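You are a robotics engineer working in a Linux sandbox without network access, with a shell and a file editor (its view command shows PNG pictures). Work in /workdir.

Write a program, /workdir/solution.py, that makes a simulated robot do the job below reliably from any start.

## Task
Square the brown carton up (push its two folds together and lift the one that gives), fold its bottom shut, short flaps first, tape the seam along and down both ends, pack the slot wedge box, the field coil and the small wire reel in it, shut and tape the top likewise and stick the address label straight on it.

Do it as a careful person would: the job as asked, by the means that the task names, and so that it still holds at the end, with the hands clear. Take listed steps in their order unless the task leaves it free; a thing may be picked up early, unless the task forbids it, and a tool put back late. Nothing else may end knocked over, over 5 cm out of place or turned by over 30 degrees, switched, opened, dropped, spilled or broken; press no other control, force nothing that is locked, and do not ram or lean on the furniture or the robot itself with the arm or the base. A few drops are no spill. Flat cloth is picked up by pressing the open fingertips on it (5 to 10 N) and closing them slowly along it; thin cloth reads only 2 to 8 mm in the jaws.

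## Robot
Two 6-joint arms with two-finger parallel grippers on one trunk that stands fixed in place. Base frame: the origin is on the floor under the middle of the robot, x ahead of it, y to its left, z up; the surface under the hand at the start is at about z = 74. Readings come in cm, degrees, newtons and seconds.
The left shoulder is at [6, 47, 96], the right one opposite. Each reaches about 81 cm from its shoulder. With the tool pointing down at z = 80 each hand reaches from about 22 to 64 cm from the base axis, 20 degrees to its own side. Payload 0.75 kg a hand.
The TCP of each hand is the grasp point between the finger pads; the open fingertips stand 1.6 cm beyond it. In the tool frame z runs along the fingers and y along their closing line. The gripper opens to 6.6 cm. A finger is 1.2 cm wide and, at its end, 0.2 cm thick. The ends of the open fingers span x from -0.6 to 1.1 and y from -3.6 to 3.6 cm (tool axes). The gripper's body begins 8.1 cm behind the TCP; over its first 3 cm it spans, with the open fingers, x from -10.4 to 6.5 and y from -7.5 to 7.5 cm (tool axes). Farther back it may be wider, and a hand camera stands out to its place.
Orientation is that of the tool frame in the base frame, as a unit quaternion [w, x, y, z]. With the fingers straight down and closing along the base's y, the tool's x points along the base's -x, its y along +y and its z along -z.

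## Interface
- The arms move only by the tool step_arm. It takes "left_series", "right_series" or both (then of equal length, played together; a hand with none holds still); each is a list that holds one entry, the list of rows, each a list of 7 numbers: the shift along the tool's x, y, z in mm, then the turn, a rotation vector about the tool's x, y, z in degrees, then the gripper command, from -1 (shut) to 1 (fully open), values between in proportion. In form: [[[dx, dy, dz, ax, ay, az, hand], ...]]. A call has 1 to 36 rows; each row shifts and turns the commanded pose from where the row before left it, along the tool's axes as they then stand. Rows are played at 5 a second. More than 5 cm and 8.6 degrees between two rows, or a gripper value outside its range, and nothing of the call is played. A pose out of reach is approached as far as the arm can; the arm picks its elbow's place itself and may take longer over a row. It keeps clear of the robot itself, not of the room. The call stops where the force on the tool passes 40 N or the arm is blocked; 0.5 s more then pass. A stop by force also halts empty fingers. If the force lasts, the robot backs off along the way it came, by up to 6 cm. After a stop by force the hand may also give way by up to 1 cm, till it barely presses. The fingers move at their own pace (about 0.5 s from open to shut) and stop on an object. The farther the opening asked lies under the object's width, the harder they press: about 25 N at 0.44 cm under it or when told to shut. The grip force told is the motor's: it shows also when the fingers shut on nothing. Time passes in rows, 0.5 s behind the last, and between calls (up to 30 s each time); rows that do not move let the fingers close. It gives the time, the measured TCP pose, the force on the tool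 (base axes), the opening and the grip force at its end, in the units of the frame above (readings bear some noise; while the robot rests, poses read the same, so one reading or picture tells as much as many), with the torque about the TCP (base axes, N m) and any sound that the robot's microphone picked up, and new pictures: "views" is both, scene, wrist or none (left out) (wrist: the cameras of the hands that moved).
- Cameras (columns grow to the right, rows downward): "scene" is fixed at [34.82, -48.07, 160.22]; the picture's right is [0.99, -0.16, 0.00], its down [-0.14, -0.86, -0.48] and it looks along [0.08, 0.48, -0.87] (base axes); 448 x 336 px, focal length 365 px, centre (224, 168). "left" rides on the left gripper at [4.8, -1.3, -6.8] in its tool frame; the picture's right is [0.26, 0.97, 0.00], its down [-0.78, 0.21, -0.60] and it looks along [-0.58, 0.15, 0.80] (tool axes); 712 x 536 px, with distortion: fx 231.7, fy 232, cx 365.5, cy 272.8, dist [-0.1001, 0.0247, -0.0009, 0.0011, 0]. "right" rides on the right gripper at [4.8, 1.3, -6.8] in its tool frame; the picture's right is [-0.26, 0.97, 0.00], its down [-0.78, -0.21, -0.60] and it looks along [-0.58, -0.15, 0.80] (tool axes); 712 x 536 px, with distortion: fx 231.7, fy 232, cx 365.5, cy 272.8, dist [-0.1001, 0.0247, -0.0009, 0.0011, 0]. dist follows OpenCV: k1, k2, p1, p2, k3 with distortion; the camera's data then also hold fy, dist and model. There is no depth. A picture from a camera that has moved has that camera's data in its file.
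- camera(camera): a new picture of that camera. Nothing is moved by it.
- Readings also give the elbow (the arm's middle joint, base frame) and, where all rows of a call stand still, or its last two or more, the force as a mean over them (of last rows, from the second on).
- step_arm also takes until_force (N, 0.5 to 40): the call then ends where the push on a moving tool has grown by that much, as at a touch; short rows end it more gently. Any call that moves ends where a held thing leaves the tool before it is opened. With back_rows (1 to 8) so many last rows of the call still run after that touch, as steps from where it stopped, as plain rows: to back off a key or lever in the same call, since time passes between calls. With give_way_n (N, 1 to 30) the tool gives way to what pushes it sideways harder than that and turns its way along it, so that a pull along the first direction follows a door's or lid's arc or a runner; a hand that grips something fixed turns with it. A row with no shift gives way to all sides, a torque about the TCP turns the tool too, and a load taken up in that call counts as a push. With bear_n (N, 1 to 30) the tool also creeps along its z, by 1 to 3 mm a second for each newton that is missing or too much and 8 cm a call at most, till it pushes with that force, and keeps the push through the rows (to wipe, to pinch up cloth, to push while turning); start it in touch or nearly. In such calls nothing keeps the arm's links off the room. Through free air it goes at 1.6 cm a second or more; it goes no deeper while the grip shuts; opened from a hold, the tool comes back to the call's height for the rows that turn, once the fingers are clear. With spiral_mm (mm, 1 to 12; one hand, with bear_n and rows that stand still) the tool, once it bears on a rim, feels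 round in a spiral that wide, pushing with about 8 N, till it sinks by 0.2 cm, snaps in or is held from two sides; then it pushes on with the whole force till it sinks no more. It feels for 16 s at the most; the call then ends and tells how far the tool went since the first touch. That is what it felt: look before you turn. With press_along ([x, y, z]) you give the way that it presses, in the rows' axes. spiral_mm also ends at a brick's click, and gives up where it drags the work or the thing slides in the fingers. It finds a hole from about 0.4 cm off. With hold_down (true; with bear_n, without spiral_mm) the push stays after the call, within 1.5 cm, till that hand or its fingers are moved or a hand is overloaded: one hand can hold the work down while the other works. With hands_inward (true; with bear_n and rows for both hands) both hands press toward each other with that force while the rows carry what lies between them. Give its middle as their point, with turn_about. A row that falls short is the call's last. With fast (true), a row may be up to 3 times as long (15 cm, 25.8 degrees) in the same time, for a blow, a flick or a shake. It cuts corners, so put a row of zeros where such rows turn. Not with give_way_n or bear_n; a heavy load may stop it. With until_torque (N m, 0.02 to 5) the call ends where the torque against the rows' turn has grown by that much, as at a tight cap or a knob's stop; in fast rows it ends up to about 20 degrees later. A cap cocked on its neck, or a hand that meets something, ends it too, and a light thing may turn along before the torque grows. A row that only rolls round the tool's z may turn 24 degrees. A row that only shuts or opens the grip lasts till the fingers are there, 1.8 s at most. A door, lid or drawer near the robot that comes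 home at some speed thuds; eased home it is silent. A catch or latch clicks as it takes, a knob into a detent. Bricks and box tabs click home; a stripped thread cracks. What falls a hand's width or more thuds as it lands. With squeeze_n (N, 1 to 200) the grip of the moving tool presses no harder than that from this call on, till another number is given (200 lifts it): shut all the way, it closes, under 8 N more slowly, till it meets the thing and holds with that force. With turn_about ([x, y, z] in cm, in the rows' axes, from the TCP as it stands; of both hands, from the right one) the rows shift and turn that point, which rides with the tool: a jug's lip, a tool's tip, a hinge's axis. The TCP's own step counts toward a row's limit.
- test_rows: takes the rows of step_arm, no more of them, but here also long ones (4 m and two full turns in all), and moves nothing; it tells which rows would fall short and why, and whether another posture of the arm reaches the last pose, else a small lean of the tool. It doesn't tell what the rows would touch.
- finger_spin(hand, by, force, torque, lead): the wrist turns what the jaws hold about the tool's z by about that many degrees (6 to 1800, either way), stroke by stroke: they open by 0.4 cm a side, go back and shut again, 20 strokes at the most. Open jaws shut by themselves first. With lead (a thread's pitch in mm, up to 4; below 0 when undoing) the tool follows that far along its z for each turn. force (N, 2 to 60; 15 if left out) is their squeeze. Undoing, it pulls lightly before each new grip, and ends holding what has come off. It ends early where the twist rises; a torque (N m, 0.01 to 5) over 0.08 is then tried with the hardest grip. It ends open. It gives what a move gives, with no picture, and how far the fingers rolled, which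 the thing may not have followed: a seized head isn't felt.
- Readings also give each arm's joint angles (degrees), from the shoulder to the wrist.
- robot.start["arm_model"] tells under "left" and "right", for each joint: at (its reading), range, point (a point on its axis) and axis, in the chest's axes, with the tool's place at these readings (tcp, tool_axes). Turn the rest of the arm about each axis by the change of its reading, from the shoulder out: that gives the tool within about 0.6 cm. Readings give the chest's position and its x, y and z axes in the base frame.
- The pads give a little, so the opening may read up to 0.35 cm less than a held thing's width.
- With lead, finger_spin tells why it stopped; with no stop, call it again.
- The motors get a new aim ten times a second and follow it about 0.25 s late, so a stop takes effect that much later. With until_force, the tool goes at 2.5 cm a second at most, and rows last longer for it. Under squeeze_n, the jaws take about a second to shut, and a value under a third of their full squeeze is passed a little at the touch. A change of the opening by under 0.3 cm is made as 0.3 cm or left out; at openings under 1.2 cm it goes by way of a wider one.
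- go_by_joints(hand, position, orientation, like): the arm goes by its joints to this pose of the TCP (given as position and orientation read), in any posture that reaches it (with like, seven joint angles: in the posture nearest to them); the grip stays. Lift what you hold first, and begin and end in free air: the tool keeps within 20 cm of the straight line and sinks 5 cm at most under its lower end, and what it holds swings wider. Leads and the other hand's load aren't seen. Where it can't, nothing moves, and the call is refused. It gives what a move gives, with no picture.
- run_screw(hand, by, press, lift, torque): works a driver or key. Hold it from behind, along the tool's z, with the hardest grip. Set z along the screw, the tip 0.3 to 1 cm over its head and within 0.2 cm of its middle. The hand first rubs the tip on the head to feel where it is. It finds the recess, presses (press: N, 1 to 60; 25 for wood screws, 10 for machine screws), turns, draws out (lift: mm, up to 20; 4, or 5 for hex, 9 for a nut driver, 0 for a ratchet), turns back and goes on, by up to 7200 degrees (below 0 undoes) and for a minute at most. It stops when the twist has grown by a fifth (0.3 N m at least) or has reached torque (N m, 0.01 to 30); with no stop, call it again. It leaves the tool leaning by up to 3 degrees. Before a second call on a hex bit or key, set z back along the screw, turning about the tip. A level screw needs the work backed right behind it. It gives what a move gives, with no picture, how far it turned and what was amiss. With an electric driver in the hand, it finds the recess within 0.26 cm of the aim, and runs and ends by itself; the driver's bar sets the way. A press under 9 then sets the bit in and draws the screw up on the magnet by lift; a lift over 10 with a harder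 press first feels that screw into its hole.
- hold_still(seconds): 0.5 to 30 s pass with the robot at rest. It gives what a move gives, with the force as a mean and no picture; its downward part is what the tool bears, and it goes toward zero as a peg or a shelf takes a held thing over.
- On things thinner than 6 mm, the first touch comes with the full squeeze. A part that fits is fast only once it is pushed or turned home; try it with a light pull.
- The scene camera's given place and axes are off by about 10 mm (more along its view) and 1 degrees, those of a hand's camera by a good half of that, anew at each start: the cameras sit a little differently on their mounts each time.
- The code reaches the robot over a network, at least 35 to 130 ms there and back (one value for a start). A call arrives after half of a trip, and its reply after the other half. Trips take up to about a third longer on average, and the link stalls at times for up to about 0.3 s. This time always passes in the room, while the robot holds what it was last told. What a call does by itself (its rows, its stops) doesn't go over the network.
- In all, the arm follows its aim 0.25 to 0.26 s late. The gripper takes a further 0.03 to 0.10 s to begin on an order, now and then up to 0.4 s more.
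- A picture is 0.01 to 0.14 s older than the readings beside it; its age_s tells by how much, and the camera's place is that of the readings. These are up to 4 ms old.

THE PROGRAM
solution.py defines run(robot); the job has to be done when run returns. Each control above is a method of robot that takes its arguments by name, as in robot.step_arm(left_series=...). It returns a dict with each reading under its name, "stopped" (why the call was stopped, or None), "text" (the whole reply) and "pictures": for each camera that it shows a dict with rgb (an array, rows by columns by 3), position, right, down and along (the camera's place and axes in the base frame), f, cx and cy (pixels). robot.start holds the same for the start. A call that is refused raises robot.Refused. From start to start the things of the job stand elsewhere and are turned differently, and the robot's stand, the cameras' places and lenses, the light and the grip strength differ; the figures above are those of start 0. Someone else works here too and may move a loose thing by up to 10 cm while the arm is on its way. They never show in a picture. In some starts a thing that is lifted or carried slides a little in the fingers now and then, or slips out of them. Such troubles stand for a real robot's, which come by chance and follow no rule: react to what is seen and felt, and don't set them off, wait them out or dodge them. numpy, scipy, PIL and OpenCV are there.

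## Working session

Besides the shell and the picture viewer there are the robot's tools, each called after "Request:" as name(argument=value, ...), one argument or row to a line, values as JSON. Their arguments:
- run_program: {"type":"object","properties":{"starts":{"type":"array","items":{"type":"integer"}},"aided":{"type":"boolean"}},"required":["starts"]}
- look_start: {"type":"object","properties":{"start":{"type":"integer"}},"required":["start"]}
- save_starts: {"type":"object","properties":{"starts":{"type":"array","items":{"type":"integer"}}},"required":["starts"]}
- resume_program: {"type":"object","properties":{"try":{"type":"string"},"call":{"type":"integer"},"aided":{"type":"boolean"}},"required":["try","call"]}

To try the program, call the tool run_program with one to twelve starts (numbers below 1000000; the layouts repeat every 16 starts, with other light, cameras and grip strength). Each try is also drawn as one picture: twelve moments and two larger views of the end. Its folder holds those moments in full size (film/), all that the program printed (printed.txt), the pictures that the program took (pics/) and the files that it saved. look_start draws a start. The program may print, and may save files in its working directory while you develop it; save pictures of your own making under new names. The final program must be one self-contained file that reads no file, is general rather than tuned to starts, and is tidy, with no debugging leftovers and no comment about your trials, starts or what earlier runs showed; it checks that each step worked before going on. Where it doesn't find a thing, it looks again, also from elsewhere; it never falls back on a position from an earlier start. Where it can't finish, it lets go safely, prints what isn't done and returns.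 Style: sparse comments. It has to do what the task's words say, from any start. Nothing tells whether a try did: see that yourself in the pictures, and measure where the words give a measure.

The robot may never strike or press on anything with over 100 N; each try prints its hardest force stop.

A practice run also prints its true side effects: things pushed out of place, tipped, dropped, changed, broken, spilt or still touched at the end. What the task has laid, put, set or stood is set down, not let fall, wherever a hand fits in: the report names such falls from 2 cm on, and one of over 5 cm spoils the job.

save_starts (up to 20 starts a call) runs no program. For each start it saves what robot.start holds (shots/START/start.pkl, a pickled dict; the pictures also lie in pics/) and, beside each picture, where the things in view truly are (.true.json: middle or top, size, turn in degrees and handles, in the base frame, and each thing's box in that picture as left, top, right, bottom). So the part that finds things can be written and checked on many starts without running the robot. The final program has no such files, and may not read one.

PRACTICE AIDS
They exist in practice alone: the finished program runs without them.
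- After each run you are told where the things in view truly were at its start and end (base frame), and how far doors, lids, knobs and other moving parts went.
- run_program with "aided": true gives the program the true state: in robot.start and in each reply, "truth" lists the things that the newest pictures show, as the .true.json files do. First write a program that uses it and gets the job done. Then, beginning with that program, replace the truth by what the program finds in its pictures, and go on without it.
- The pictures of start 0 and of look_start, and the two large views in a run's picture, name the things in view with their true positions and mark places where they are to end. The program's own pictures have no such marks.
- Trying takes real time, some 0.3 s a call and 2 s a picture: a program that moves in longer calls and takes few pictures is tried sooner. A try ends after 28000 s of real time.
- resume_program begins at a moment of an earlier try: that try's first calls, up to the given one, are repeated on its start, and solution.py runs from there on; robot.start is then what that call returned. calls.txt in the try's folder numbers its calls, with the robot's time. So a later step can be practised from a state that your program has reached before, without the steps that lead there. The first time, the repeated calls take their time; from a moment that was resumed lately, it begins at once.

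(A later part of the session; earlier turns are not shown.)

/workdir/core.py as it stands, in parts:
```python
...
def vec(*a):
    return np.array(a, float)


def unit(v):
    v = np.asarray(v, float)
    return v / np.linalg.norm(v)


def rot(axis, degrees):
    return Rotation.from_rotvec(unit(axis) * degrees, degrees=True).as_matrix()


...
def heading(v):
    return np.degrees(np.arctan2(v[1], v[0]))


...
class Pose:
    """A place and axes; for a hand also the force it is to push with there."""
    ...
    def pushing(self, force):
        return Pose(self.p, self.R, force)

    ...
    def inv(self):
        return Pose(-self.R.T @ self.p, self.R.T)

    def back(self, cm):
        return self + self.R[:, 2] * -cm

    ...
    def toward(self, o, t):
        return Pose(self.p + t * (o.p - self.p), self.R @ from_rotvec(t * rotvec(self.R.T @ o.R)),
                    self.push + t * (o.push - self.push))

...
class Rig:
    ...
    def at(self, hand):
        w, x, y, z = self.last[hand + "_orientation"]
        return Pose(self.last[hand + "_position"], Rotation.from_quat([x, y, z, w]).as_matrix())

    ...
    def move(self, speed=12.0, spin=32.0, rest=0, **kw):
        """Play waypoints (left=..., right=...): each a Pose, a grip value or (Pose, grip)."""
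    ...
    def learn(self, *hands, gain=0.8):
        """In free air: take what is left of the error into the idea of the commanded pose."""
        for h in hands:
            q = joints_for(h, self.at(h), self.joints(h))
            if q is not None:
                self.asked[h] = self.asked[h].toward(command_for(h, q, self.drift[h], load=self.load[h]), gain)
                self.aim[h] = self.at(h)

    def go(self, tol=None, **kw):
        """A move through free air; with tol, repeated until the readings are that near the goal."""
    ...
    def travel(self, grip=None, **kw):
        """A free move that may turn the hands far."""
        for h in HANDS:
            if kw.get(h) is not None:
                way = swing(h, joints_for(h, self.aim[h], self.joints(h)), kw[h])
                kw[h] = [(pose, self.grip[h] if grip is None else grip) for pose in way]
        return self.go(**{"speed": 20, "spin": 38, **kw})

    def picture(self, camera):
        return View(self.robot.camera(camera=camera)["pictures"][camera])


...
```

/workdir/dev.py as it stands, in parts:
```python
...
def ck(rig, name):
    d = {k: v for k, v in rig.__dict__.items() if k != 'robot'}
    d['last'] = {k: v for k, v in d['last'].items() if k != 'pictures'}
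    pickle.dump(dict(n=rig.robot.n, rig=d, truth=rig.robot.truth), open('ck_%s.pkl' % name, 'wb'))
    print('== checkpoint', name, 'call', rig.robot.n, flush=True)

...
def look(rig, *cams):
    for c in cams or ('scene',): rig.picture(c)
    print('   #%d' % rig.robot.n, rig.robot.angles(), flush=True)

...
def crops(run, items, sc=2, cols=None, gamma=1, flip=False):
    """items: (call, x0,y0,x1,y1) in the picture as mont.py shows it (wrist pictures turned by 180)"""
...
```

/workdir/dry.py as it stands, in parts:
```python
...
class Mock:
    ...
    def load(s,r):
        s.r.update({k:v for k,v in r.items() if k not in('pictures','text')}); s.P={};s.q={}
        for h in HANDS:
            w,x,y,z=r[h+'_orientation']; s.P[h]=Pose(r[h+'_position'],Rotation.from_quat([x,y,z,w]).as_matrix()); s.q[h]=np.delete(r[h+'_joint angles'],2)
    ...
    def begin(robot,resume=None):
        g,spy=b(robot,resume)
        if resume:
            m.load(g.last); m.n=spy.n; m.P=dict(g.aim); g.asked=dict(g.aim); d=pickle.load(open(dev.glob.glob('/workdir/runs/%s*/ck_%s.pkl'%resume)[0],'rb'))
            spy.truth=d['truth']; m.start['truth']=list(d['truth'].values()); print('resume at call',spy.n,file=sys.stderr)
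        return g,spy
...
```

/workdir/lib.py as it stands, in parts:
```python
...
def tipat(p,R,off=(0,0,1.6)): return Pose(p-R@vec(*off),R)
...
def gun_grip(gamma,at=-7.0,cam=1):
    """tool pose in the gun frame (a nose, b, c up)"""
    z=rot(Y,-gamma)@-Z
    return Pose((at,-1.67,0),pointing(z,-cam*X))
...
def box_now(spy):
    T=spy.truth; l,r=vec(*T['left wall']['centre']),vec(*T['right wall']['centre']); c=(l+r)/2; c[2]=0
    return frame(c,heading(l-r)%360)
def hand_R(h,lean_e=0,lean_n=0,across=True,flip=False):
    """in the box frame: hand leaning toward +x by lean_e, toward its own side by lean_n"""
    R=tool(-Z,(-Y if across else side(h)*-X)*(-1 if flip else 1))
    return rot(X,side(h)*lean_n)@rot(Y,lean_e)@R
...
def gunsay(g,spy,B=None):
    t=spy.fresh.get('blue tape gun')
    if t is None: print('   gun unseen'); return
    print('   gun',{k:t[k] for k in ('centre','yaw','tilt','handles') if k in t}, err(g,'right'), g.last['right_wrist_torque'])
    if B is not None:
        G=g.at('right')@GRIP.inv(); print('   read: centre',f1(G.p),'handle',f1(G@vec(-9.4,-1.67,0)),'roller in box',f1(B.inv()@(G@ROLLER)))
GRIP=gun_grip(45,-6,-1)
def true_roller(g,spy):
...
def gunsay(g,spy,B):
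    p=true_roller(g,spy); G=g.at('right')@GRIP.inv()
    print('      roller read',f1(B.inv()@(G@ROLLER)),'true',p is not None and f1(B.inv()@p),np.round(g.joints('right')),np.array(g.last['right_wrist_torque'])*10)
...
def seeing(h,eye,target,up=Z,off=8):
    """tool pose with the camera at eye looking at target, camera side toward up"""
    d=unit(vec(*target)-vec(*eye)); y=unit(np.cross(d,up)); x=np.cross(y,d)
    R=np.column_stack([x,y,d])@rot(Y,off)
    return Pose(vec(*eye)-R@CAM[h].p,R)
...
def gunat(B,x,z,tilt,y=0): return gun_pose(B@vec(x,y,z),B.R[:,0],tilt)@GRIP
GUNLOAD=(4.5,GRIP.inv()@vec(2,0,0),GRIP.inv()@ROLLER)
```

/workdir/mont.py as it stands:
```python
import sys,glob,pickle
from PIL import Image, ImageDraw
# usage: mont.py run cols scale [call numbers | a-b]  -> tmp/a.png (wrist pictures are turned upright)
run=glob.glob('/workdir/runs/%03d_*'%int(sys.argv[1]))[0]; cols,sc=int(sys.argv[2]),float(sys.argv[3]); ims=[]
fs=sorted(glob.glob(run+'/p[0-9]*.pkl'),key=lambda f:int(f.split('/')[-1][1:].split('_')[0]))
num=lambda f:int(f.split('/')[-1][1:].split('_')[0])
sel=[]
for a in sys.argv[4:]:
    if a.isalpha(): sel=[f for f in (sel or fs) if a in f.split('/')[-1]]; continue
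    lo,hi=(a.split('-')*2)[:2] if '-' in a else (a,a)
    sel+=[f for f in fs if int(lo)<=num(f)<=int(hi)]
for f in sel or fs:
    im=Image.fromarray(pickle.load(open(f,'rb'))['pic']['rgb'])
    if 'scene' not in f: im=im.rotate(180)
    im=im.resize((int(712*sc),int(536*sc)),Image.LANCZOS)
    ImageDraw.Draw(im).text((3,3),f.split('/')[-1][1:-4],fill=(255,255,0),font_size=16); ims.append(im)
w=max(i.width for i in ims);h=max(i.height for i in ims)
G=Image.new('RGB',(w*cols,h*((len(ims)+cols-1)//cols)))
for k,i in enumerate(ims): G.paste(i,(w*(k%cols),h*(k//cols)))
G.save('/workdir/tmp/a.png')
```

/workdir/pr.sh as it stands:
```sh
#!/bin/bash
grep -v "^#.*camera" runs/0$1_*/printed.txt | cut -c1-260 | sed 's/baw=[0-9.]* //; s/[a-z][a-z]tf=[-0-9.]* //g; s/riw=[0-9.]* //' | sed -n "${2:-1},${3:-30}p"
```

View /workdir/tmp/a.png

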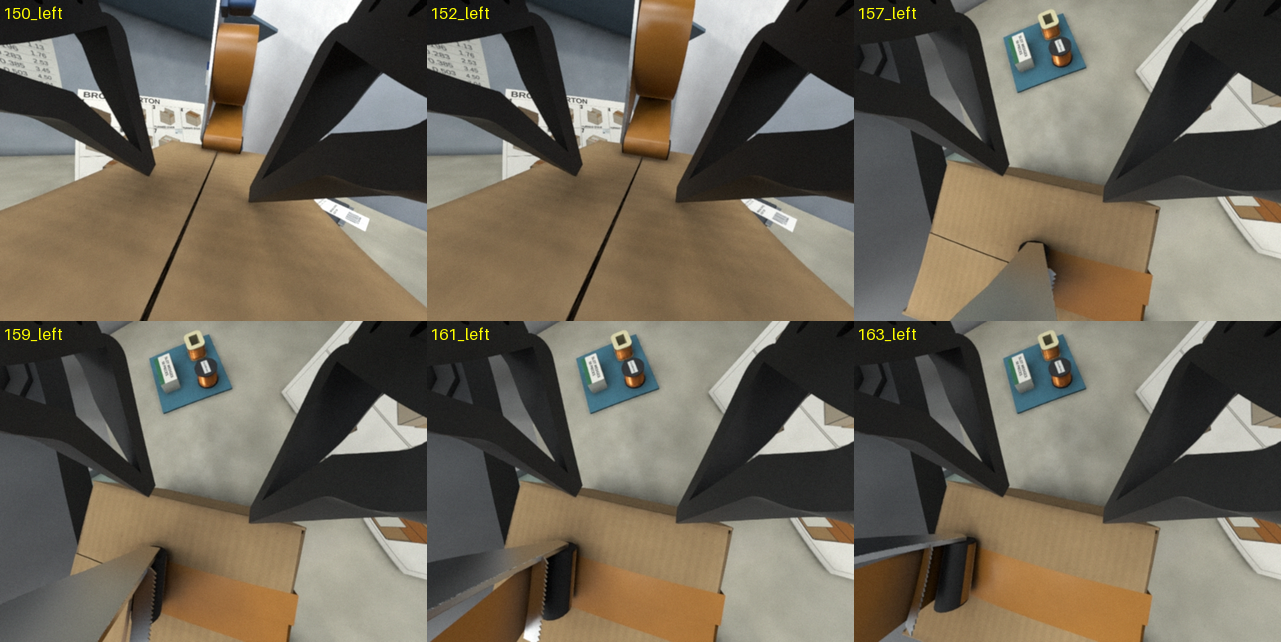

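```bash
cd /workdir; cp exp.py e045.py
cat > exp.py <<EOF
from lib import *
def run(robot):
    g,spy=begin(robot,('045','a')); top=91.9; g.load['right']=GUNLOAD
    B=box_now(spy); print(B.p,heading(B.R[:,0]))
    def G(x,z,t,fx=0,fz=0): return gunat(B,x,top+z,t,0).pushing(B.R@vec(fx,0,-fz))
    def step(*P,cam='left',bear=None,**k):
        if bear is not None:
            R=g.aim['right'].toward(P[-1],.5).R; k.update(bear_n=float(np.linalg.norm(bear)),press_along=[float(v) for v in R.T@B.R@unit(bear)])
        g.move(right=list(P),speed=5,**k); g.picture(cam); gunsay(g,spy,B)
    def H(z,F=0,n=-4.8): return (B@tipat(vec(-1,n,top+z),hand_R('left',0,35,across=False,flip=True))).pushing(-F*Z)
    step(G(6,1.2,42,0,7),bear=(0,0,-2))
    g.go(left=H(3)); g.move(left=[H(0.3,3),H(0,14)],speed=6)
    ck(g,'a')
    for x in (8,9.5,11,12.5): step(G(x,1.2,45,0,7),bear=(0,0,-1))
    g.learn('right',gain=1)
    x,_,z=B.inv()@(g.at('right')@GUNLOAD[2])-top*Z
    step(G(x-1,z,48,-4),bear=(-2,0,0),rest=4)
    step(G(x-1,-7.5,48,-4),bear=(-2,0,0))
    ck(g,'b')
    for t in (40,33,26,20): step(G(x-1,-7.5,t,-4))
    step(G(x+5,-6,25))
    step(G(x+5,5,20),cam='scene'); look(g,'left')
    ck(g,'c')
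EOF
python3 dry.py 8
```

```text
dry ok: calls 184 rows 86resume at call 155
```

Request:
resume_program(
  try="045_start8",
  call=155,
  aided=true,
)

```text
start 8: the program ran to its end; ended at 203 s after 29 calls; force stops 0; side effects: pk carton back bottom is still touched; pk gun is still touched; picture: runs/046_start8/film.png
truly, at the start (base frame, cm): brown carton middle [46.4, 6.7, 74.2], turned -86.0 degrees; slot wedge box middle [42.7, 32.4, 76.1], turned -86.0 degrees; brown carton inside top [42.0, 6.4, 81.8], turned -86.0 degrees; field coil middle [51.3, 37.8, 76.2], turned -86.0 degrees; small wire reel middle [52.0, 28.0, 76.5], turned -86.0 degrees; address label middle [35.3, -33.2, 81.5], turned -82.0 degrees; packing board middle [47.5, 32.7, 74.3], turned -86.0 degrees; brown carton back bottom flap middle [38.6, -8.8, 75.1], turned to 0.0 degrees (shut 90.0, open 0.0); brown carton back wall middle [47.5, -8.2, 75.1], turned to 178.0 degrees (shut 90.0, open 0.0); brown carton front bottom flap middle [37.6, 6.1, 74.2], turned to 0.0 degrees (shut 90.0, open 0.0); brown carton left bottom flap middle [37.8, 9.2, 74.8], turned to 0.0 degrees (shut 90.0, open 0.0); brown carton left wall middle [46.2, 9.8, 74.8], turned to 2.0 degrees (shut 90.0, open 0.0); label feeder middle [38.6, -32.7, 77.7], turned -82.0 degrees; brown carton back top flap middle [56.4, -7.6, 75.1], turned to 0.0 degrees (shut 90.0, open 0.0); brown carton left top flap middle [54.7, 10.4, 74.8], turned to 0.0 degrees (shut 90.0, open 0.0); brown carton front top flap middle [55.3, 7.4, 74.2], turned to 0.0 degrees (shut 90.0, open 0.0)
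truly, at the end (base frame, cm): brown carton middle [32.4, -9.7, 86.6], turned -35.0 degrees; slot wedge box middle [44.6, 35.0, 76.1], turned -96.0 degrees; brown carton inside top [36.8, -3.4, 91.1], turned -35.0 degrees; field coil middle [54.0, 38.8, 76.2], turned -96.0 degrees; small wire reel middle [53.0, 29.1, 76.5], turned -97.0 degrees; address label middle [35.3, -33.2, 81.5], turned -82.0 degrees; brown carton back bottom flap middle [39.3, -0.5, 91.7], turned to 90.3 degrees (shut 90.0, open 0.0); brown carton back wall middle [41.5, 2.7, 86.6], turned to 91.5 degrees (shut 90.0, open 0.0); brown carton right bottom flap middle [42.6, -7.4, 91.2], turned to 92.2 degrees (shut 90.0, open 0.0); blue tape gun middle [22.0, 5.7, 113.4], turned -38.0 degrees; brown carton front bottom flap middle [34.6, -6.6, 91.7], turned to 90.4 degrees (shut 90.0, open 0.0); brown carton left bottom flap middle [31.3, 0.4, 91.1], turned to 93.0 degrees (shut 90.0, open 0.0); brown carton right wall middle [45.7, -9.7, 86.6], turned to 88.5 degrees (shut 90.0, open 0.0); brown carton left wall middle [28.2, 2.7, 86.6], turned to 88.5 degrees (shut 90.0, open 0.0); brown carton front top flap middle [32.4, -9.6, 77.8], turned to 1.5 degrees (shut 90.0, open 0.0); label feeder middle [38.6, -32.7, 77.7], turned -82.0 degrees
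truly, parts that move: brown carton back bottom flap turns from 90 (shut) to 0 (open) degrees: 0 at the start, 0 to 90.3 on the way, 90.3 at the end; brown carton back wall turns from 90 (shut) to 0 (open) degrees: 178 at the start, 91.5 to 178 on the way, 91.5 at the end; brown carton front bottom flap turns from 90 (shut) to 0 (open) degrees: 0 at the start, 0 to 90.5 on the way, 90.4 at the end; brown carton left bottom flap turns from 90 (shut) to 0 (open) degrees: 0 at the start, 0 to 93.4 on the way, 93 at the end; brown carton left wall turns from 90 (shut) to 0 (open) degrees: 2 at the start, 2 to 88.5 on the way, 88.5 at the end; brown carton back top flap turns from 90 (shut) to 0 (open) degrees: 0 at the start, 0 to 0.5 on the way, 0.5 at the end; brown carton left top flap turns from 90 (shut) to 0 (open) degrees: 0 at the start, 0 to 0 on the way, 0 at the end; brown carton front top flap turns from 90 (shut) to 0 (open) degrees: 0 at the start, 0 to 3.9 on the way, 1.5 at the end
[36.8 -3.7  0. ] 144.52466797179
#156 mv t=182.9 | R[23.4 5.4 107.6] F[1 -13 0] w2.2 heard: rip, rip, rip
      roller read [4.3 0.3 91.0] true [5.3 -0.9 93.1] [ 88.  22.  75. -59.  67.  28.] [-4.2 -5.3  3. ]
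#158 mv t=183.9 | L[40.5 0.1 95.6] F[20 -17 1] w6.6
#159 mv t=185.5 | L[40.9 0.4 94.3] F[5 -4 18] w6.5
== checkpoint a call 159
#160 mv t=186.6 | R[21.2 7.1 106.7] F[2 -14 1] w2.2 heard: rip
      roller read [6.2 0.3 90.8] true [7.3 -0.7 93.1] [ 92.  26.  71. -61.  71.  29.] [-3.4 -5.3  2.9]
#162 mv t=187.6 | R[20.0 8.0 106.6] F[2 -16 1] w2.2
      roller read [7.7 0.2 90.6] true [8.7 -0.8 93.1] [ 93.  28.  68. -61.  73.  29.] [-3.7 -6.7  2.8]
#164 mv t=188.7 | R[18.7 8.9 106.3] F[3 -15 1] w2.3 heard: rip
      roller read [9.3 0.2 90.4] true [9.9 -0.8 93.2] [ 94.  30.  65. -61.  74.  29.] [-3.4 -8.1  3.7]
#166 mv t=189.7 | R[16.6 9.8 104.8] F[3 -19 -8] w2.2
      roller read [12.9 0.9 87.9] true [14.6 0.2 89.4] [ 96.  33.  62. -59.  76.  33.] [3.8 1.6 2.8]
#168 mv t=191.5 | R[18.8 9.8 103.1] F[-4 20 -2] w2.2
      roller read [9.7 -0.2 87.2] true [12.0 -0.0 88.4] [ 94.  36.  63. -63.  76.  34.] [ 2.3  6.7 -3.3]
#170 mv t=193.0 | R[18.9 9.4 100.4] F[-3 4 0] w2.2
      roller read [9.4 -0.0 84.4] true [11.9 -0.2 85.6] [ 94.  36.  68. -65.  73.  40.] [ 2.1  5.8 -3.6]
== checkpoint b call 171
#172 mv t=194.2 | R[20.6 8.2 101.9] F[-4 24 -4] w2.2
      roller read [9.6 -0.2 84.4] true [12.1 0.2 85.5] [ 91.  30.  73. -60.  67.  41.] [ 2.3  1.8 -3. ]
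#174 mv t=195.5 | R[21.7 7.2 103.4] F[-4 21 -1] w2.2
      roller read [10.4 -0.3 84.7] true [13.0 0.4 85.7] [ 89.  24.  77. -55.  62.  41.] [ 2.1  2.4 -2.4]
#176 mv t=196.7 | R[23.2 6.0 104.8] F[-5 20 0] w2.2
      roller read [11.3 -0.5 85.1] true [13.6 0.4 86.1] [ 85.  19.  81. -50.  56.  41.] [ 3.4  3.5 -2.6]
#178 mv t=197.9 | R[24.4 5.0 105.7] F[-5 19 3] w2.2
      roller read [12.0 -0.7 85.5] true [14.3 0.4 86.5] [ 82.  15.  84. -44.  50.  40.] [ 4.2  3.9 -1.9]
#180 mv t=200.2 | R[19.3 8.9 105.7] F[0 -17 -9] w2.2
      roller read [16.3 -0.1 86.0] true [18.3 1.1 87.1] [ 90.  25.  70. -47.  63.  39.] [4.4 3.7 1.8]
#182 mv t=203.2 | R[20.8 8.0 117.3] F[-1 -20 -14] w2.2
      roller read [16.0 -0.3 97.3] true [17.7 1.2 98.4] [ 87.  25.  46. -37.  77.  22.] [ 4.1 -0.3  1.2]
   #184 babf=90.3 baw=91.5 frbf=90.4 frtf=1.5 lebf=93 lew=88.5 ribf=92.2 riw=88.5 | carton [32.4 -9.7 86.6] yaw -35 tilt 90 pe gun [22.0 5.7 113.4] yaw -38 tilt 91
== checkpoint c call 184
```

```bash
cd /workdir; ./pr.sh 46 1 14; python3 mont.py 46 4 0.5 150-190
```

```text
[36.8 -3.7  0. ] 144.52466797179
#156 mv t=182.9 | R[23.4 5.4 107.6] F[1 -13 0] w2.2 heard: rip, rip, rip
      roller read [4.3 0.3 91.0] true [5.3 -0.9 93.1] [ 88.  22.  75. -59.  67.  28.] [-4.2 -5.3  3. ]
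#158 mv t=183.9 | L[40.5 0.1 95.6] F[20 -17 1] w6.6
#159 mv t=185.5 | L[40.9 0.4 94.3] F[5 -4 18] w6.5
== checkpoint a call 159
#160 mv t=186.6 | R[21.2 7.1 106.7] F[2 -14 1] w2.2 heard: rip
      roller read [6.2 0.3 90.8] true [7.3 -0.7 93.1] [ 92.  26.  71. -61.  71.  29.] [-3.4 -5.3  2.9]
#162 mv t=187.6 | R[20.0 8.0 106.6] F[2 -16 1] w2.2
      roller read [7.7 0.2 90.6] true [8.7 -0.8 93.1] [ 93.  28.  68. -61.  73.  29.] [-3.7 -6.7  2.8]
#164 mv t=188.7 | R[18.7 8.9 106.3] F[3 -15 1] w2.3 heard: rip
      roller read [9.3 0.2 90.4] true [9.9 -0.8 93.2] [ 94.  30.  65. -61.  74.  29.] [-3.4 -8.1  3.7]
#166 mv t=189.7 | R[16.6 9.8 104.8] F[3 -19 -8] w2.2
      roller read [12.9 0.9 87.9] true [14.6 0.2 89.4] [ 96.  33.  62. -59.  76.  33.] [3.8 1.6 2.8]
```

View /workdir/tmp/a.png

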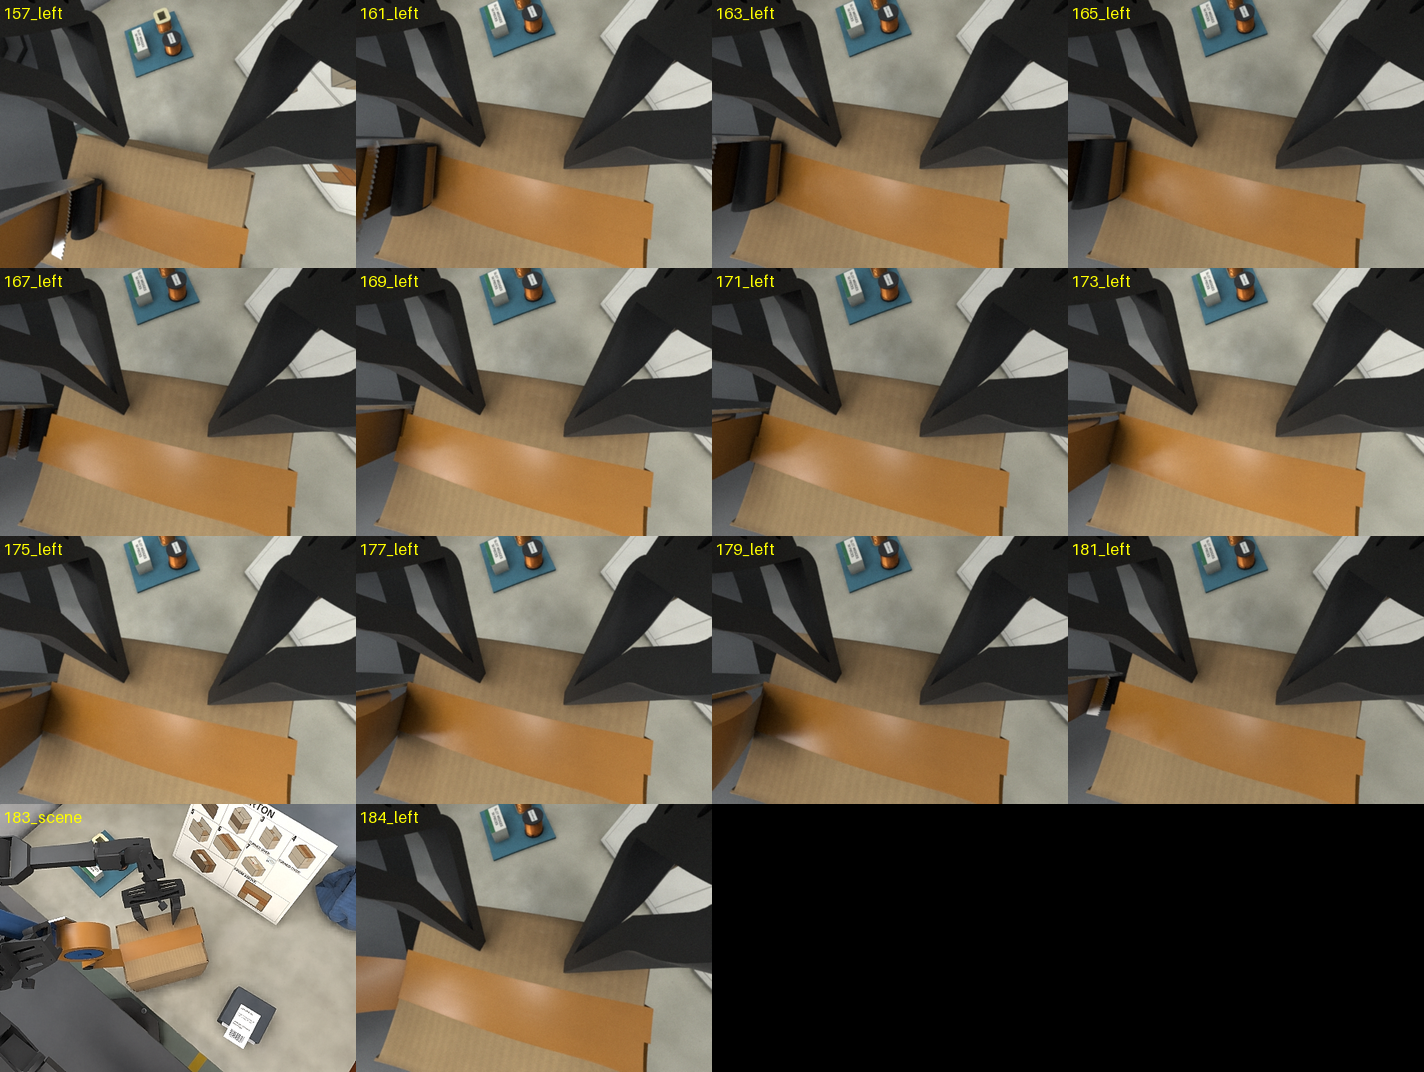

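```bash
cd /workdir; cp exp.py e046.py
cat > exp.py <<EOF
from lib import *
def run(robot):
    g,spy=begin(robot,('046','a')); top=91.9; g.load['right']=GUNLOAD
    B=box_now(spy); print(B.p,heading(B.R[:,0]))
    def G(x,z,t,fx=0,fz=0): return gunat(B,x,top+z,t,0).pushing(B.R@vec(fx,0,-fz))
    def tau(t): return np.dot(g.last['right_wrist_torque'],B.R[:,1])+.2+.3*np.sin(np.radians(t))
    def wallF(t): return -tau(t)/(.2*np.cos(np.radians(t))+.034*np.sin(np.radians(t)))
    def read(): return B.inv()@(g.at('right')@GUNLOAD[2])-top*Z
    def step(*P,cam='left',bear=None,t=45,**k):
        if bear is not None:
            R=g.aim['right'].toward(P[-1],.5).R; k.update(bear_n=float(np.linalg.norm(bear)),press_along=[float(v) for v in R.T@B.R@unit(bear)])
        g.move(right=list(P),speed=5,**k); g.picture(cam); gunsay(g,spy,B); print('      F',np.round(wallF(t),1))
    step(G(10,1.2,45,0,7),bear=(0,0,-2))
    z0=read()[2]+tau(45)-1.2; print('z0',z0)
    step(G(13,1.2,45,0,7))
    g.learn('right',gain=1)
    x=read()[0]-2.5
    g.go(right=G(x+2.5,z0-1.5,48))
    for i in range(5):
        step(G(x,z0-1.5,48,-7),t=48); F=wallF(48)
        if F>6: break
        x-=np.clip((7.5-F)/4,.3,1.5)
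    ck(g,'a')
    for z in (-4,-6.5): step(G(x,z0+z,48,-7),t=48)
    ck(g,'b')
    for t in (40,32,25,18): step(G(x,z0-6.5,t,-7),t=t)
    step(G(x+6,z0-6,25))
    step(G(x+6,5,20),cam='scene'); look(g,'left')
    ck(g,'c')
EOF
python3 dry.py 8
```

```text
dry ok: calls 191 rows 59resume at call 159
```

Request:
resume_program(
  try="046_start8",
  call=159,
  aided=true,
)

```text
start 8: the program ran to its end; ended at 208 s after 32 calls; force stops 0; side effects: pk carton back bottom is still touched; pk gun is still touched; picture: runs/047_start8/film.png
truly, at the start (base frame, cm): brown carton middle [46.4, 6.7, 74.2], turned -86.0 degrees; slot wedge box middle [42.7, 32.4, 76.1], turned -86.0 degrees; brown carton inside top [42.0, 6.4, 81.8], turned -86.0 degrees; field coil middle [51.3, 37.8, 76.2], turned -86.0 degrees; small wire reel middle [52.0, 28.0, 76.5], turned -86.0 degrees; address label middle [35.3, -33.2, 81.5], turned -82.0 degrees; packing board middle [47.5, 32.7, 74.3], turned -86.0 degrees; brown carton back bottom flap middle [38.6, -8.8, 75.1], turned to 0.0 degrees (shut 90.0, open 0.0); brown carton back wall middle [47.5, -8.2, 75.1], turned to 178.0 degrees (shut 90.0, open 0.0); brown carton front bottom flap middle [37.6, 6.1, 74.2], turned to 0.0 degrees (shut 90.0, open 0.0); brown carton left bottom flap middle [37.8, 9.2, 74.8], turned to 0.0 degrees (shut 90.0, open 0.0); brown carton left wall middle [46.2, 9.8, 74.8], turned to 2.0 degrees (shut 90.0, open 0.0); label feeder middle [38.6, -32.7, 77.7], turned -82.0 degrees; brown carton back top flap middle [56.4, -7.6, 75.1], turned to 0.0 degrees (shut 90.0, open 0.0); brown carton left top flap middle [54.7, 10.4, 74.8], turned to 0.0 degrees (shut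 90.0, open 0.0); brown carton front top flap middle [55.3, 7.4, 74.2], turned to 0.0 degrees (shut 90.0, open 0.0)
truly, at the end (base frame, cm): brown carton middle [33.2, -9.6, 86.6], turned -34.0 degrees; slot wedge box middle [44.6, 35.0, 76.1], turned -96.0 degrees; brown carton inside top [37.4, -3.3, 91.1], turned -34.0 degrees; field coil middle [54.0, 38.8, 76.2], turned -96.0 degrees; small wire reel middle [53.0, 29.1, 76.5], turned -97.0 degrees; address label middle [35.3, -33.2, 81.5], turned -82.0 degrees; brown carton back bottom flap middle [39.9, -0.3, 91.7], turned to 90.3 degrees (shut 90.0, open 0.0); brown carton back wall middle [42.0, 2.9, 86.6], turned to 91.5 degrees (shut 90.0, open 0.0); brown carton right bottom flap middle [43.3, -7.1, 91.2], turned to 92.2 degrees (shut 90.0, open 0.0); blue tape gun middle [24.9, 3.7, 113.1], turned -43.0 degrees; brown carton front bottom flap middle [35.3, -6.5, 91.7], turned to 90.4 degrees (shut 90.0, open 0.0); brown carton left bottom flap middle [31.9, 0.4, 91.1], turned to 92.9 degrees (shut 90.0, open 0.0); brown carton right wall middle [46.5, -9.3, 86.6], turned to 88.5 degrees (shut 90.0, open 0.0); brown carton left wall middle [28.7, 2.6, 86.6], turned to 88.5 degrees (shut 90.0, open 0.0); brown carton front top flap middle [33.1, -9.7, 77.8], turned to -0.3 degrees (shut 90.0, open 0.0); label feeder middle [38.6, -32.7, 77.7], turned -82.0 degrees
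truly, parts that move: brown carton back bottom flap turns from 90 (shut) to 0 (open) degrees: 0 at the start, 0 to 90.3 on the way, 90.3 at the end; brown carton back wall turns from 90 (shut) to 0 (open) degrees: 178 at the start, 91.5 to 178 on the way, 91.5 at the end; brown carton front bottom flap turns from 90 (shut) to 0 (open) degrees: 0 at the start, 0 to 90.5 on the way, 90.4 at the end; brown carton left bottom flap turns from 90 (shut) to 0 (open) degrees: 0 at the start, 0 to 93.4 on the way, 92.9 at the end; brown carton left wall turns from 90 (shut) to 0 (open) degrees: 2 at the start, 2 to 88.5 on the way, 88.5 at the end; brown carton back top flap turns from 90 (shut) to 0 (open) degrees: 0 at the start, -0.9 to 0.4 on the way, 0.4 at the end; brown carton left top flap turns from 90 (shut) to 0 (open) degrees: 0 at the start, 0 to 0 on the way, 0 at the end; brown carton front top flap turns from 90 (shut) to 0 (open) degrees: 0 at the start, -0.3 to 3.2 on the way, -0.3 at the end
 t=189.2 | R[15.8 11.3 104.7] F[3 -21 -8] w2.2
#165 mv t=190.4 | R[19.0 9.8 104.0] F[-6 27 -3] w2.2 heard: rip
      roller read [9.4 -0.3 88.2] true [11.9 0.1 89.4] [ 94.  36.  61. -63.  76.  32.] [ 4.1  7.8 -2.3]
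      F 2.8
#167 mv t=191.5 | R[19.9 9.2 104.1] F[-6 26 -4] w2.3
      roller read [8.5 -0.4 88.2] true [12.0 0.8 88.6] [ 94.  34.  64. -63.  75.  34.] [ 4.5  8.4 -2.3]
      F 3.3
#169 mv t=192.5 | R[19.9 8.8 104.3] F[-7 26 -4] w2.3 heard: snap
      roller read [8.2 -0.3 88.4] true [12.1 0.8 88.6] [ 93.  32.  67. -64.  74.  34.] [ 5.1  8.3 -1.6]
      F 3.5
#171 mv t=193.5 | R[20.0 8.5 104.5] F[-8 26 -2] w2.3
      roller read [8.1 -0.3 88.4] true [12.1 1.1 88.6] [ 93.  31.  69. -64.  72.  35.] [ 5.6  9.5 -1.4]
      F 4.2
#173 mv t=194.3 | R[20.2 8.3 104.7] F[-10 26 -1] w2.3
      roller read [8.1 -0.4 88.5] true [12.3 0.8 88.4] [ 93.  30.  70. -64.  71.  36.] [ 6.3  9.6 -0.7]
      F 4.6
== checkpoint a call 174
#175 mv t=195.6 | R[20.5 7.9 102.4] F[-10 15 2] w2.3
      roller read [7.6 -0.4 86.1] true [12.0 0.5 86.0] [ 92.  29.  75. -66.  68.  40.] [ 6.8  9.8 -0.9]
      F 4.8
#177 mv t=196.8 | R[20.6 8.1 100.8] F[-9 9 6] w2.4
      roller read [7.3 -1.1 84.9] true [11.8 0.3 84.6] [ 92.  30.  78. -68.  66.  43.] [ 3.8  5.4 -1.5]
      F 1.5
== checkpoint b call 178
#179 mv t=198.0 | R[21.5 7.1 102.2] F[-10 22 1] w2.3
      roller read [8.4 -0.9 84.6] true [13.1 0.7 84.6] [ 90.  25.  81. -63.  61.  43.] [ 6.1  4.  -0.1]
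      F 1.6
#181 mv t=199.2 | R[23.6 5.8 104.5] F[-11 20 4] w2.3
      roller read [9.1 -1.2 85.4] true [13.7 0.5 85.7] [ 86.  19.  84. -56.  54.  43.] [ 7.3  6.  -0.6]
      F 2.9
#183 mv t=200.4 | R[25.7 4.5 106.0] F[-9 18 8] w2.4
      roller read [9.3 -1.7 86.1] true [14.0 0.5 86.7] [ 81.  14.  86. -49.  48.  41.] [ 8.8  7.7 -1.7]
      F 4.1
#185 mv t=201.7 | R[28.3 3.0 107.1] F[-8 18 10] w2.5
      roller read [8.9 -2.2 86.9] true [14.2 0.8 87.9] [ 75.  11.  88. -41.  43.  37.] [ 8.3  8.3 -2.2]
      F 4.3
#187 mv t=204.2 | R[22.7 6.7 104.0] F[-0 -16 -6] w2.3
      roller read [11.9 -0.1 84.4] true [15.9 1.5 85.1] [ 85.  21.  79. -48.  56.  39.] [4.  3.3 2.1]
      F 0.5
#189 mv t=207.6 | R[24.1 5.9 117.3] F[-2 -18 -14] w2.3
      roller read [12.0 -0.3 97.2] true [15.1 1.8 98.1] [ 82.  20.  54. -35.  72.  20.] [ 4.1 -0.8  1.3]
      F -1.5
   #191 babf=90.3 baw=91.5 frbf=90.4 lebf=92.9 lew=88.5 ribf=92.2 riw=88.5 | carton [33.2 -9.6 86.6] yaw -34 tilt 90 pe gun [24.9 3.7 113.1] yaw -43 tilt 90
== checkpoint c call 191
```

```bash
cd /workdir; ./pr.sh 47 1 9; python3 - <<EOF
from dev import *
crops(47,[(n,0,200,360,536) for n in (161,163,166,168,170,172,178,191)],sc=1,cols=4,gamma=.7,flip=True)
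EOF
ls runs/047_start8/film
```

```text
[36.9 -3.5  0. ] 144.74364128703718
#160 mv t=187.0 | R[19.7 8.3 106.1] F[2 -16 2] w2.3 heard: rip
      roller read [8.0 0.2 90.2] true [8.7 -0.8 93.0] [ 93.  29.  68. -62.  72.  29.] [-4.3 -6.4  3.2]
      F -7.1
z0 -1.688568775088198
#162 mv t=188.4 | R[16.2 10.1 104.6] F[2 -20 -8] w2.2 heard: rip
      roller read [13.3 0.9 87.7] true [15.1 0.6 89.2] [ 96.  34.  61. -59.  76.  33.] [3.8 1.6 2.4]
      F -0.4
#164 mv t=189.2 | R[15.8 11.3 104.7] F[3 -21 -8] w2.2
00_173s.png
01_173s.png
02_183s.png
03_183s.png
04_193s.png
05_193s.png
06_204s.png
07_204s.png
08_208s.png
09_208s.png
10_208s.png
11_208s.png
```

View /workdir/tmp/a.png

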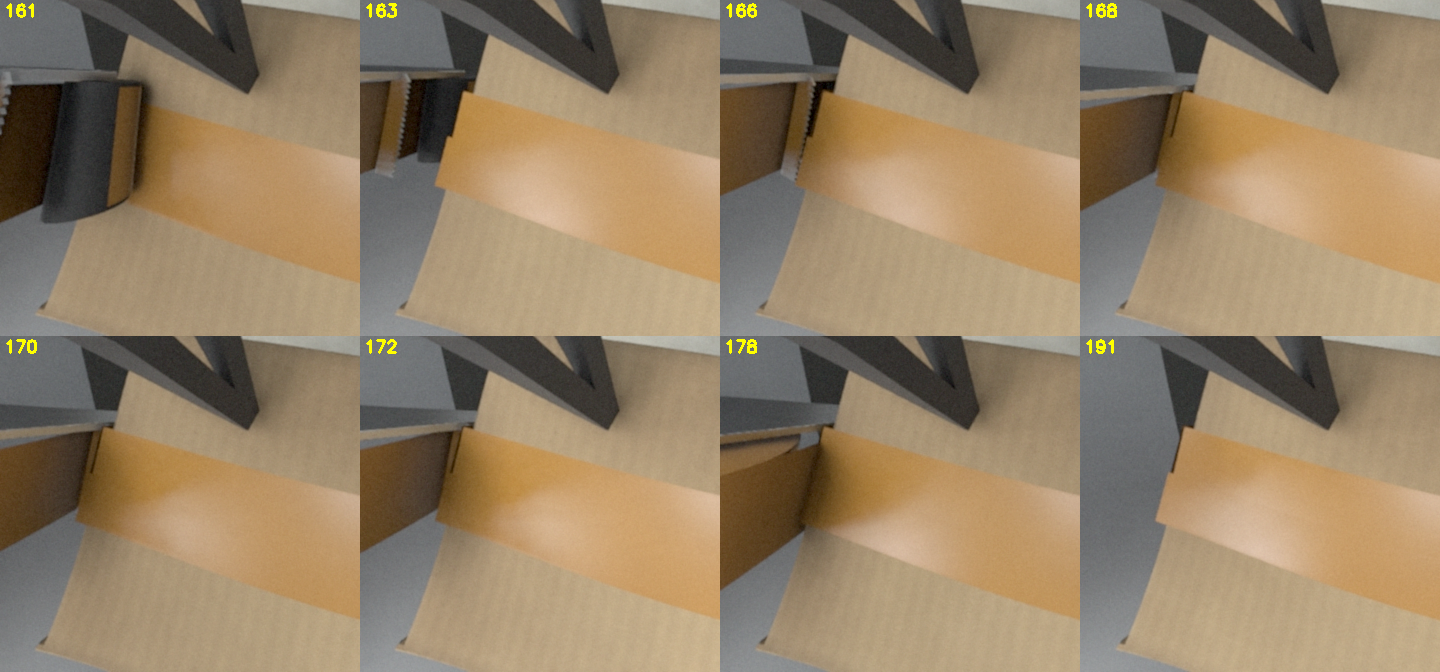

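View /workdir/runs/047_start8/film.png

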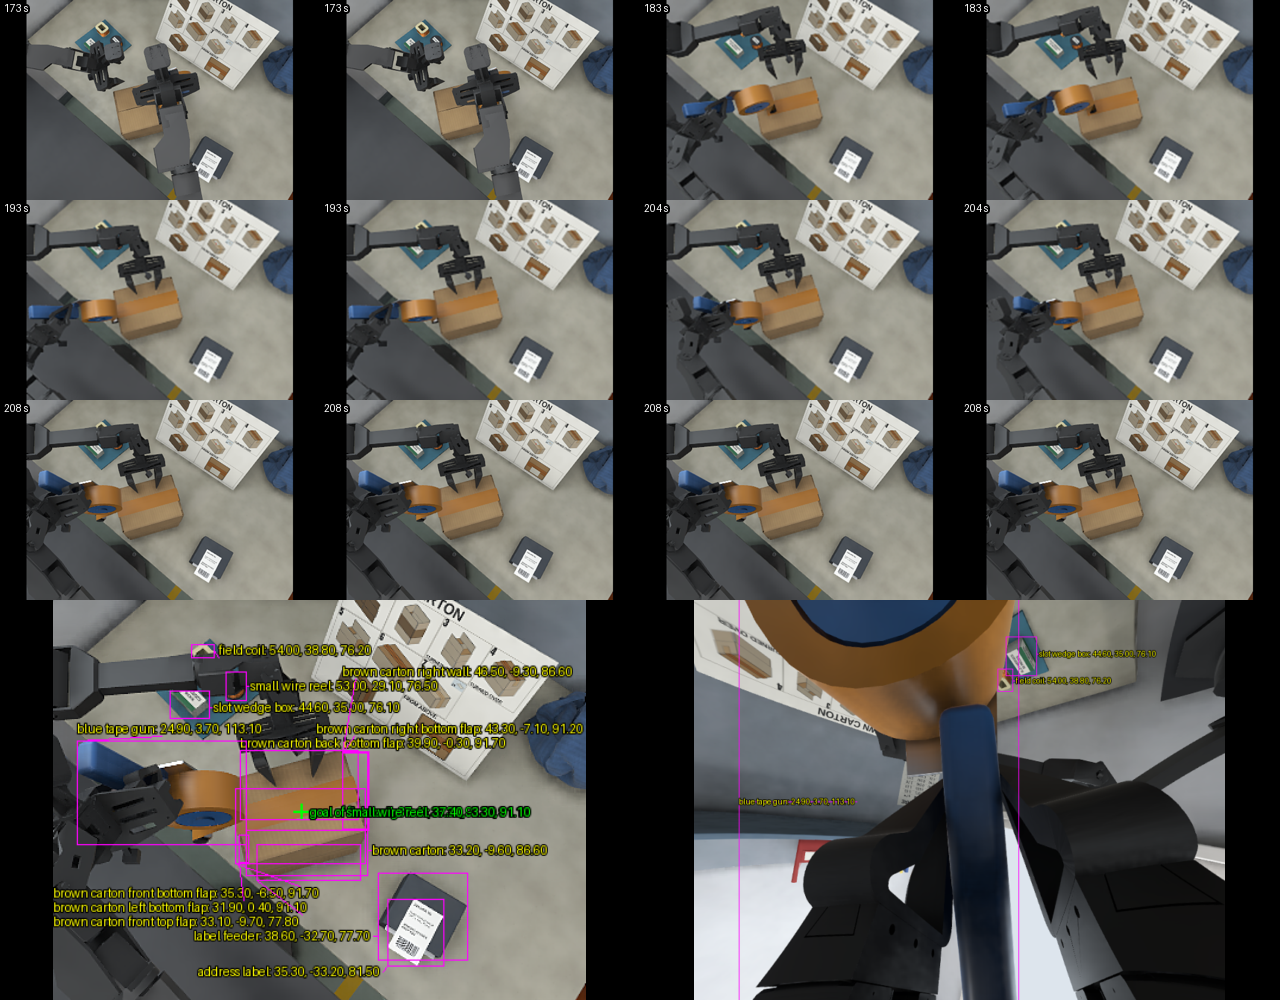

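```bash
cd /workdir; cp exp.py e047.py
python3 - <<EOF
s=open('lib.py').read()
s=s.replace("GRIP=gun_grip(45,-6,-1)","GRIP=gun_grip(45,-5.0,-1).back(-1.3)")
open('lib.py','w').write(s)
EOF
cat > exp.py <<EOF
from lib import *
def run(robot):
    g,spy=begin(robot,('041','a')); top=91.9
    B=box_now(spy); print(B.p,heading(B.R[:,0]))
    P=Pose((56.9,-39.2,76.9),rot(Z,92))@GRIP
    def H0(z,F=0): return (B@tipat(vec(3,0,top+z),hand_R('left',35,0))).pushing(-F*Z)
    g.travel(right=P.back(8)+4*Z,left=H0(9),grip=1.); g.go(right=P.back(4),left=H0(7),tol=.3); g.go(right=P,speed=5,tol=.3); look(g,'right')
    g.move(right=-1.,rest=3); g.load['right']=GUNLOAD; look(g,'right')
    g.move(right=P+8*Z,speed=6); g.go(right=P+20*Z)
    g.move(left=[H0(2.5,3),H0(0.3,8),H0(0,14)],speed=6)
    g.travel(right=gunat(B,-18,top+4,0),speed=14)
    def G(x,z,t,fx=0,fz=0): return gunat(B,x,top+z,t,0).pushing(B.R@vec(fx,0,-fz))
    def tau(t): return np.dot(g.last['right_wrist_torque'],B.R[:,1])+.2+.25*np.sin(np.radians(t))
    def wallF(t): return -tau(t)/(.185*np.cos(np.radians(t))+.034*np.sin(np.radians(t)))
    def read(): return B.inv()@(g.at('right')@GUNLOAD[2])-top*Z
    def step(*P,cam='left',bear=None,t=45,**k):
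        if bear is not None:
            R=g.aim['right'].toward(P[-1],.5).R; k.update(bear_n=float(np.linalg.norm(bear)),press_along=[float(v) for v in R.T@B.R@unit(bear)])
        g.move(right=list(P),speed=5,**k); g.picture(cam); gunsay(g,spy,B); print('      F',np.round(wallF(t),1))
    g.go(right=[G(-15,0,0),G(-14,-5.5,0)],tol=.4); look(g,'left'); gunsay(g,spy,B)
    step(G(-11.7,-5.5,0),G(-11.7,-5.5,0,7),G(-11.7,0,0,7),t=0)
    step(G(-11.5,2,0,4),G(-10.3,3,0,2),G(-8,2.8,0,1),G(-7.5,1.2,0,1,7))
    step(G(-4,1.2,5,0,7),bear=(0,0,-2))
    g.go(left=[g.aim['left'].pushing(0*Z),g.aim['left'].back(5).pushing(0*Z)])
    def H(z,F=0,n=-4.8): return (B@tipat(vec(-1,n,top+z),hand_R('left',0,35,across=False,flip=True))).pushing(-F*Z)
    g.go(left=g.aim['left']+B.R@vec(0,-12,0))
    g.travel(left=H(4,n=-9))
    step(G(9,1.2,45,0,7),bear=(0,0,-2))
    g.go(left=H(3)); g.move(left=[H(0.3,3),H(0,14)],speed=6)
    ck(g,'a')
    z0=read()[2]+tau(45)-1.2; print('z0',z0)
    step(G(13.5,1.2,48,0,7))
    g.learn('right',gain=1)
    x=read()[0]-2.8
    g.go(right=G(x+2.8,z0-6.2,55))
    step(G(x,z0-6.2,55,-7),t=55)
    ck(g,'b')
    for t in (45,37,30): step(G(x,z0-6.2,t,-7),t=t)
    step(G(x+6,z0-6,35))
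    g.go(right=[G(x+6,8,20),G(-5,12,0)+vec(0,-12,0)])
    ck(g,'c')
    g.go(left=[H(0),H(5,n=-9)]); g.travel(left=seeing('left',B@vec(21,-8,top+5),B@vec(10.5,0,top-2)))
    look(g,'left','scene')
EOF
python3 dry.py 8
```

```text
dry ok: calls 171 rows 259resume at call 128
```

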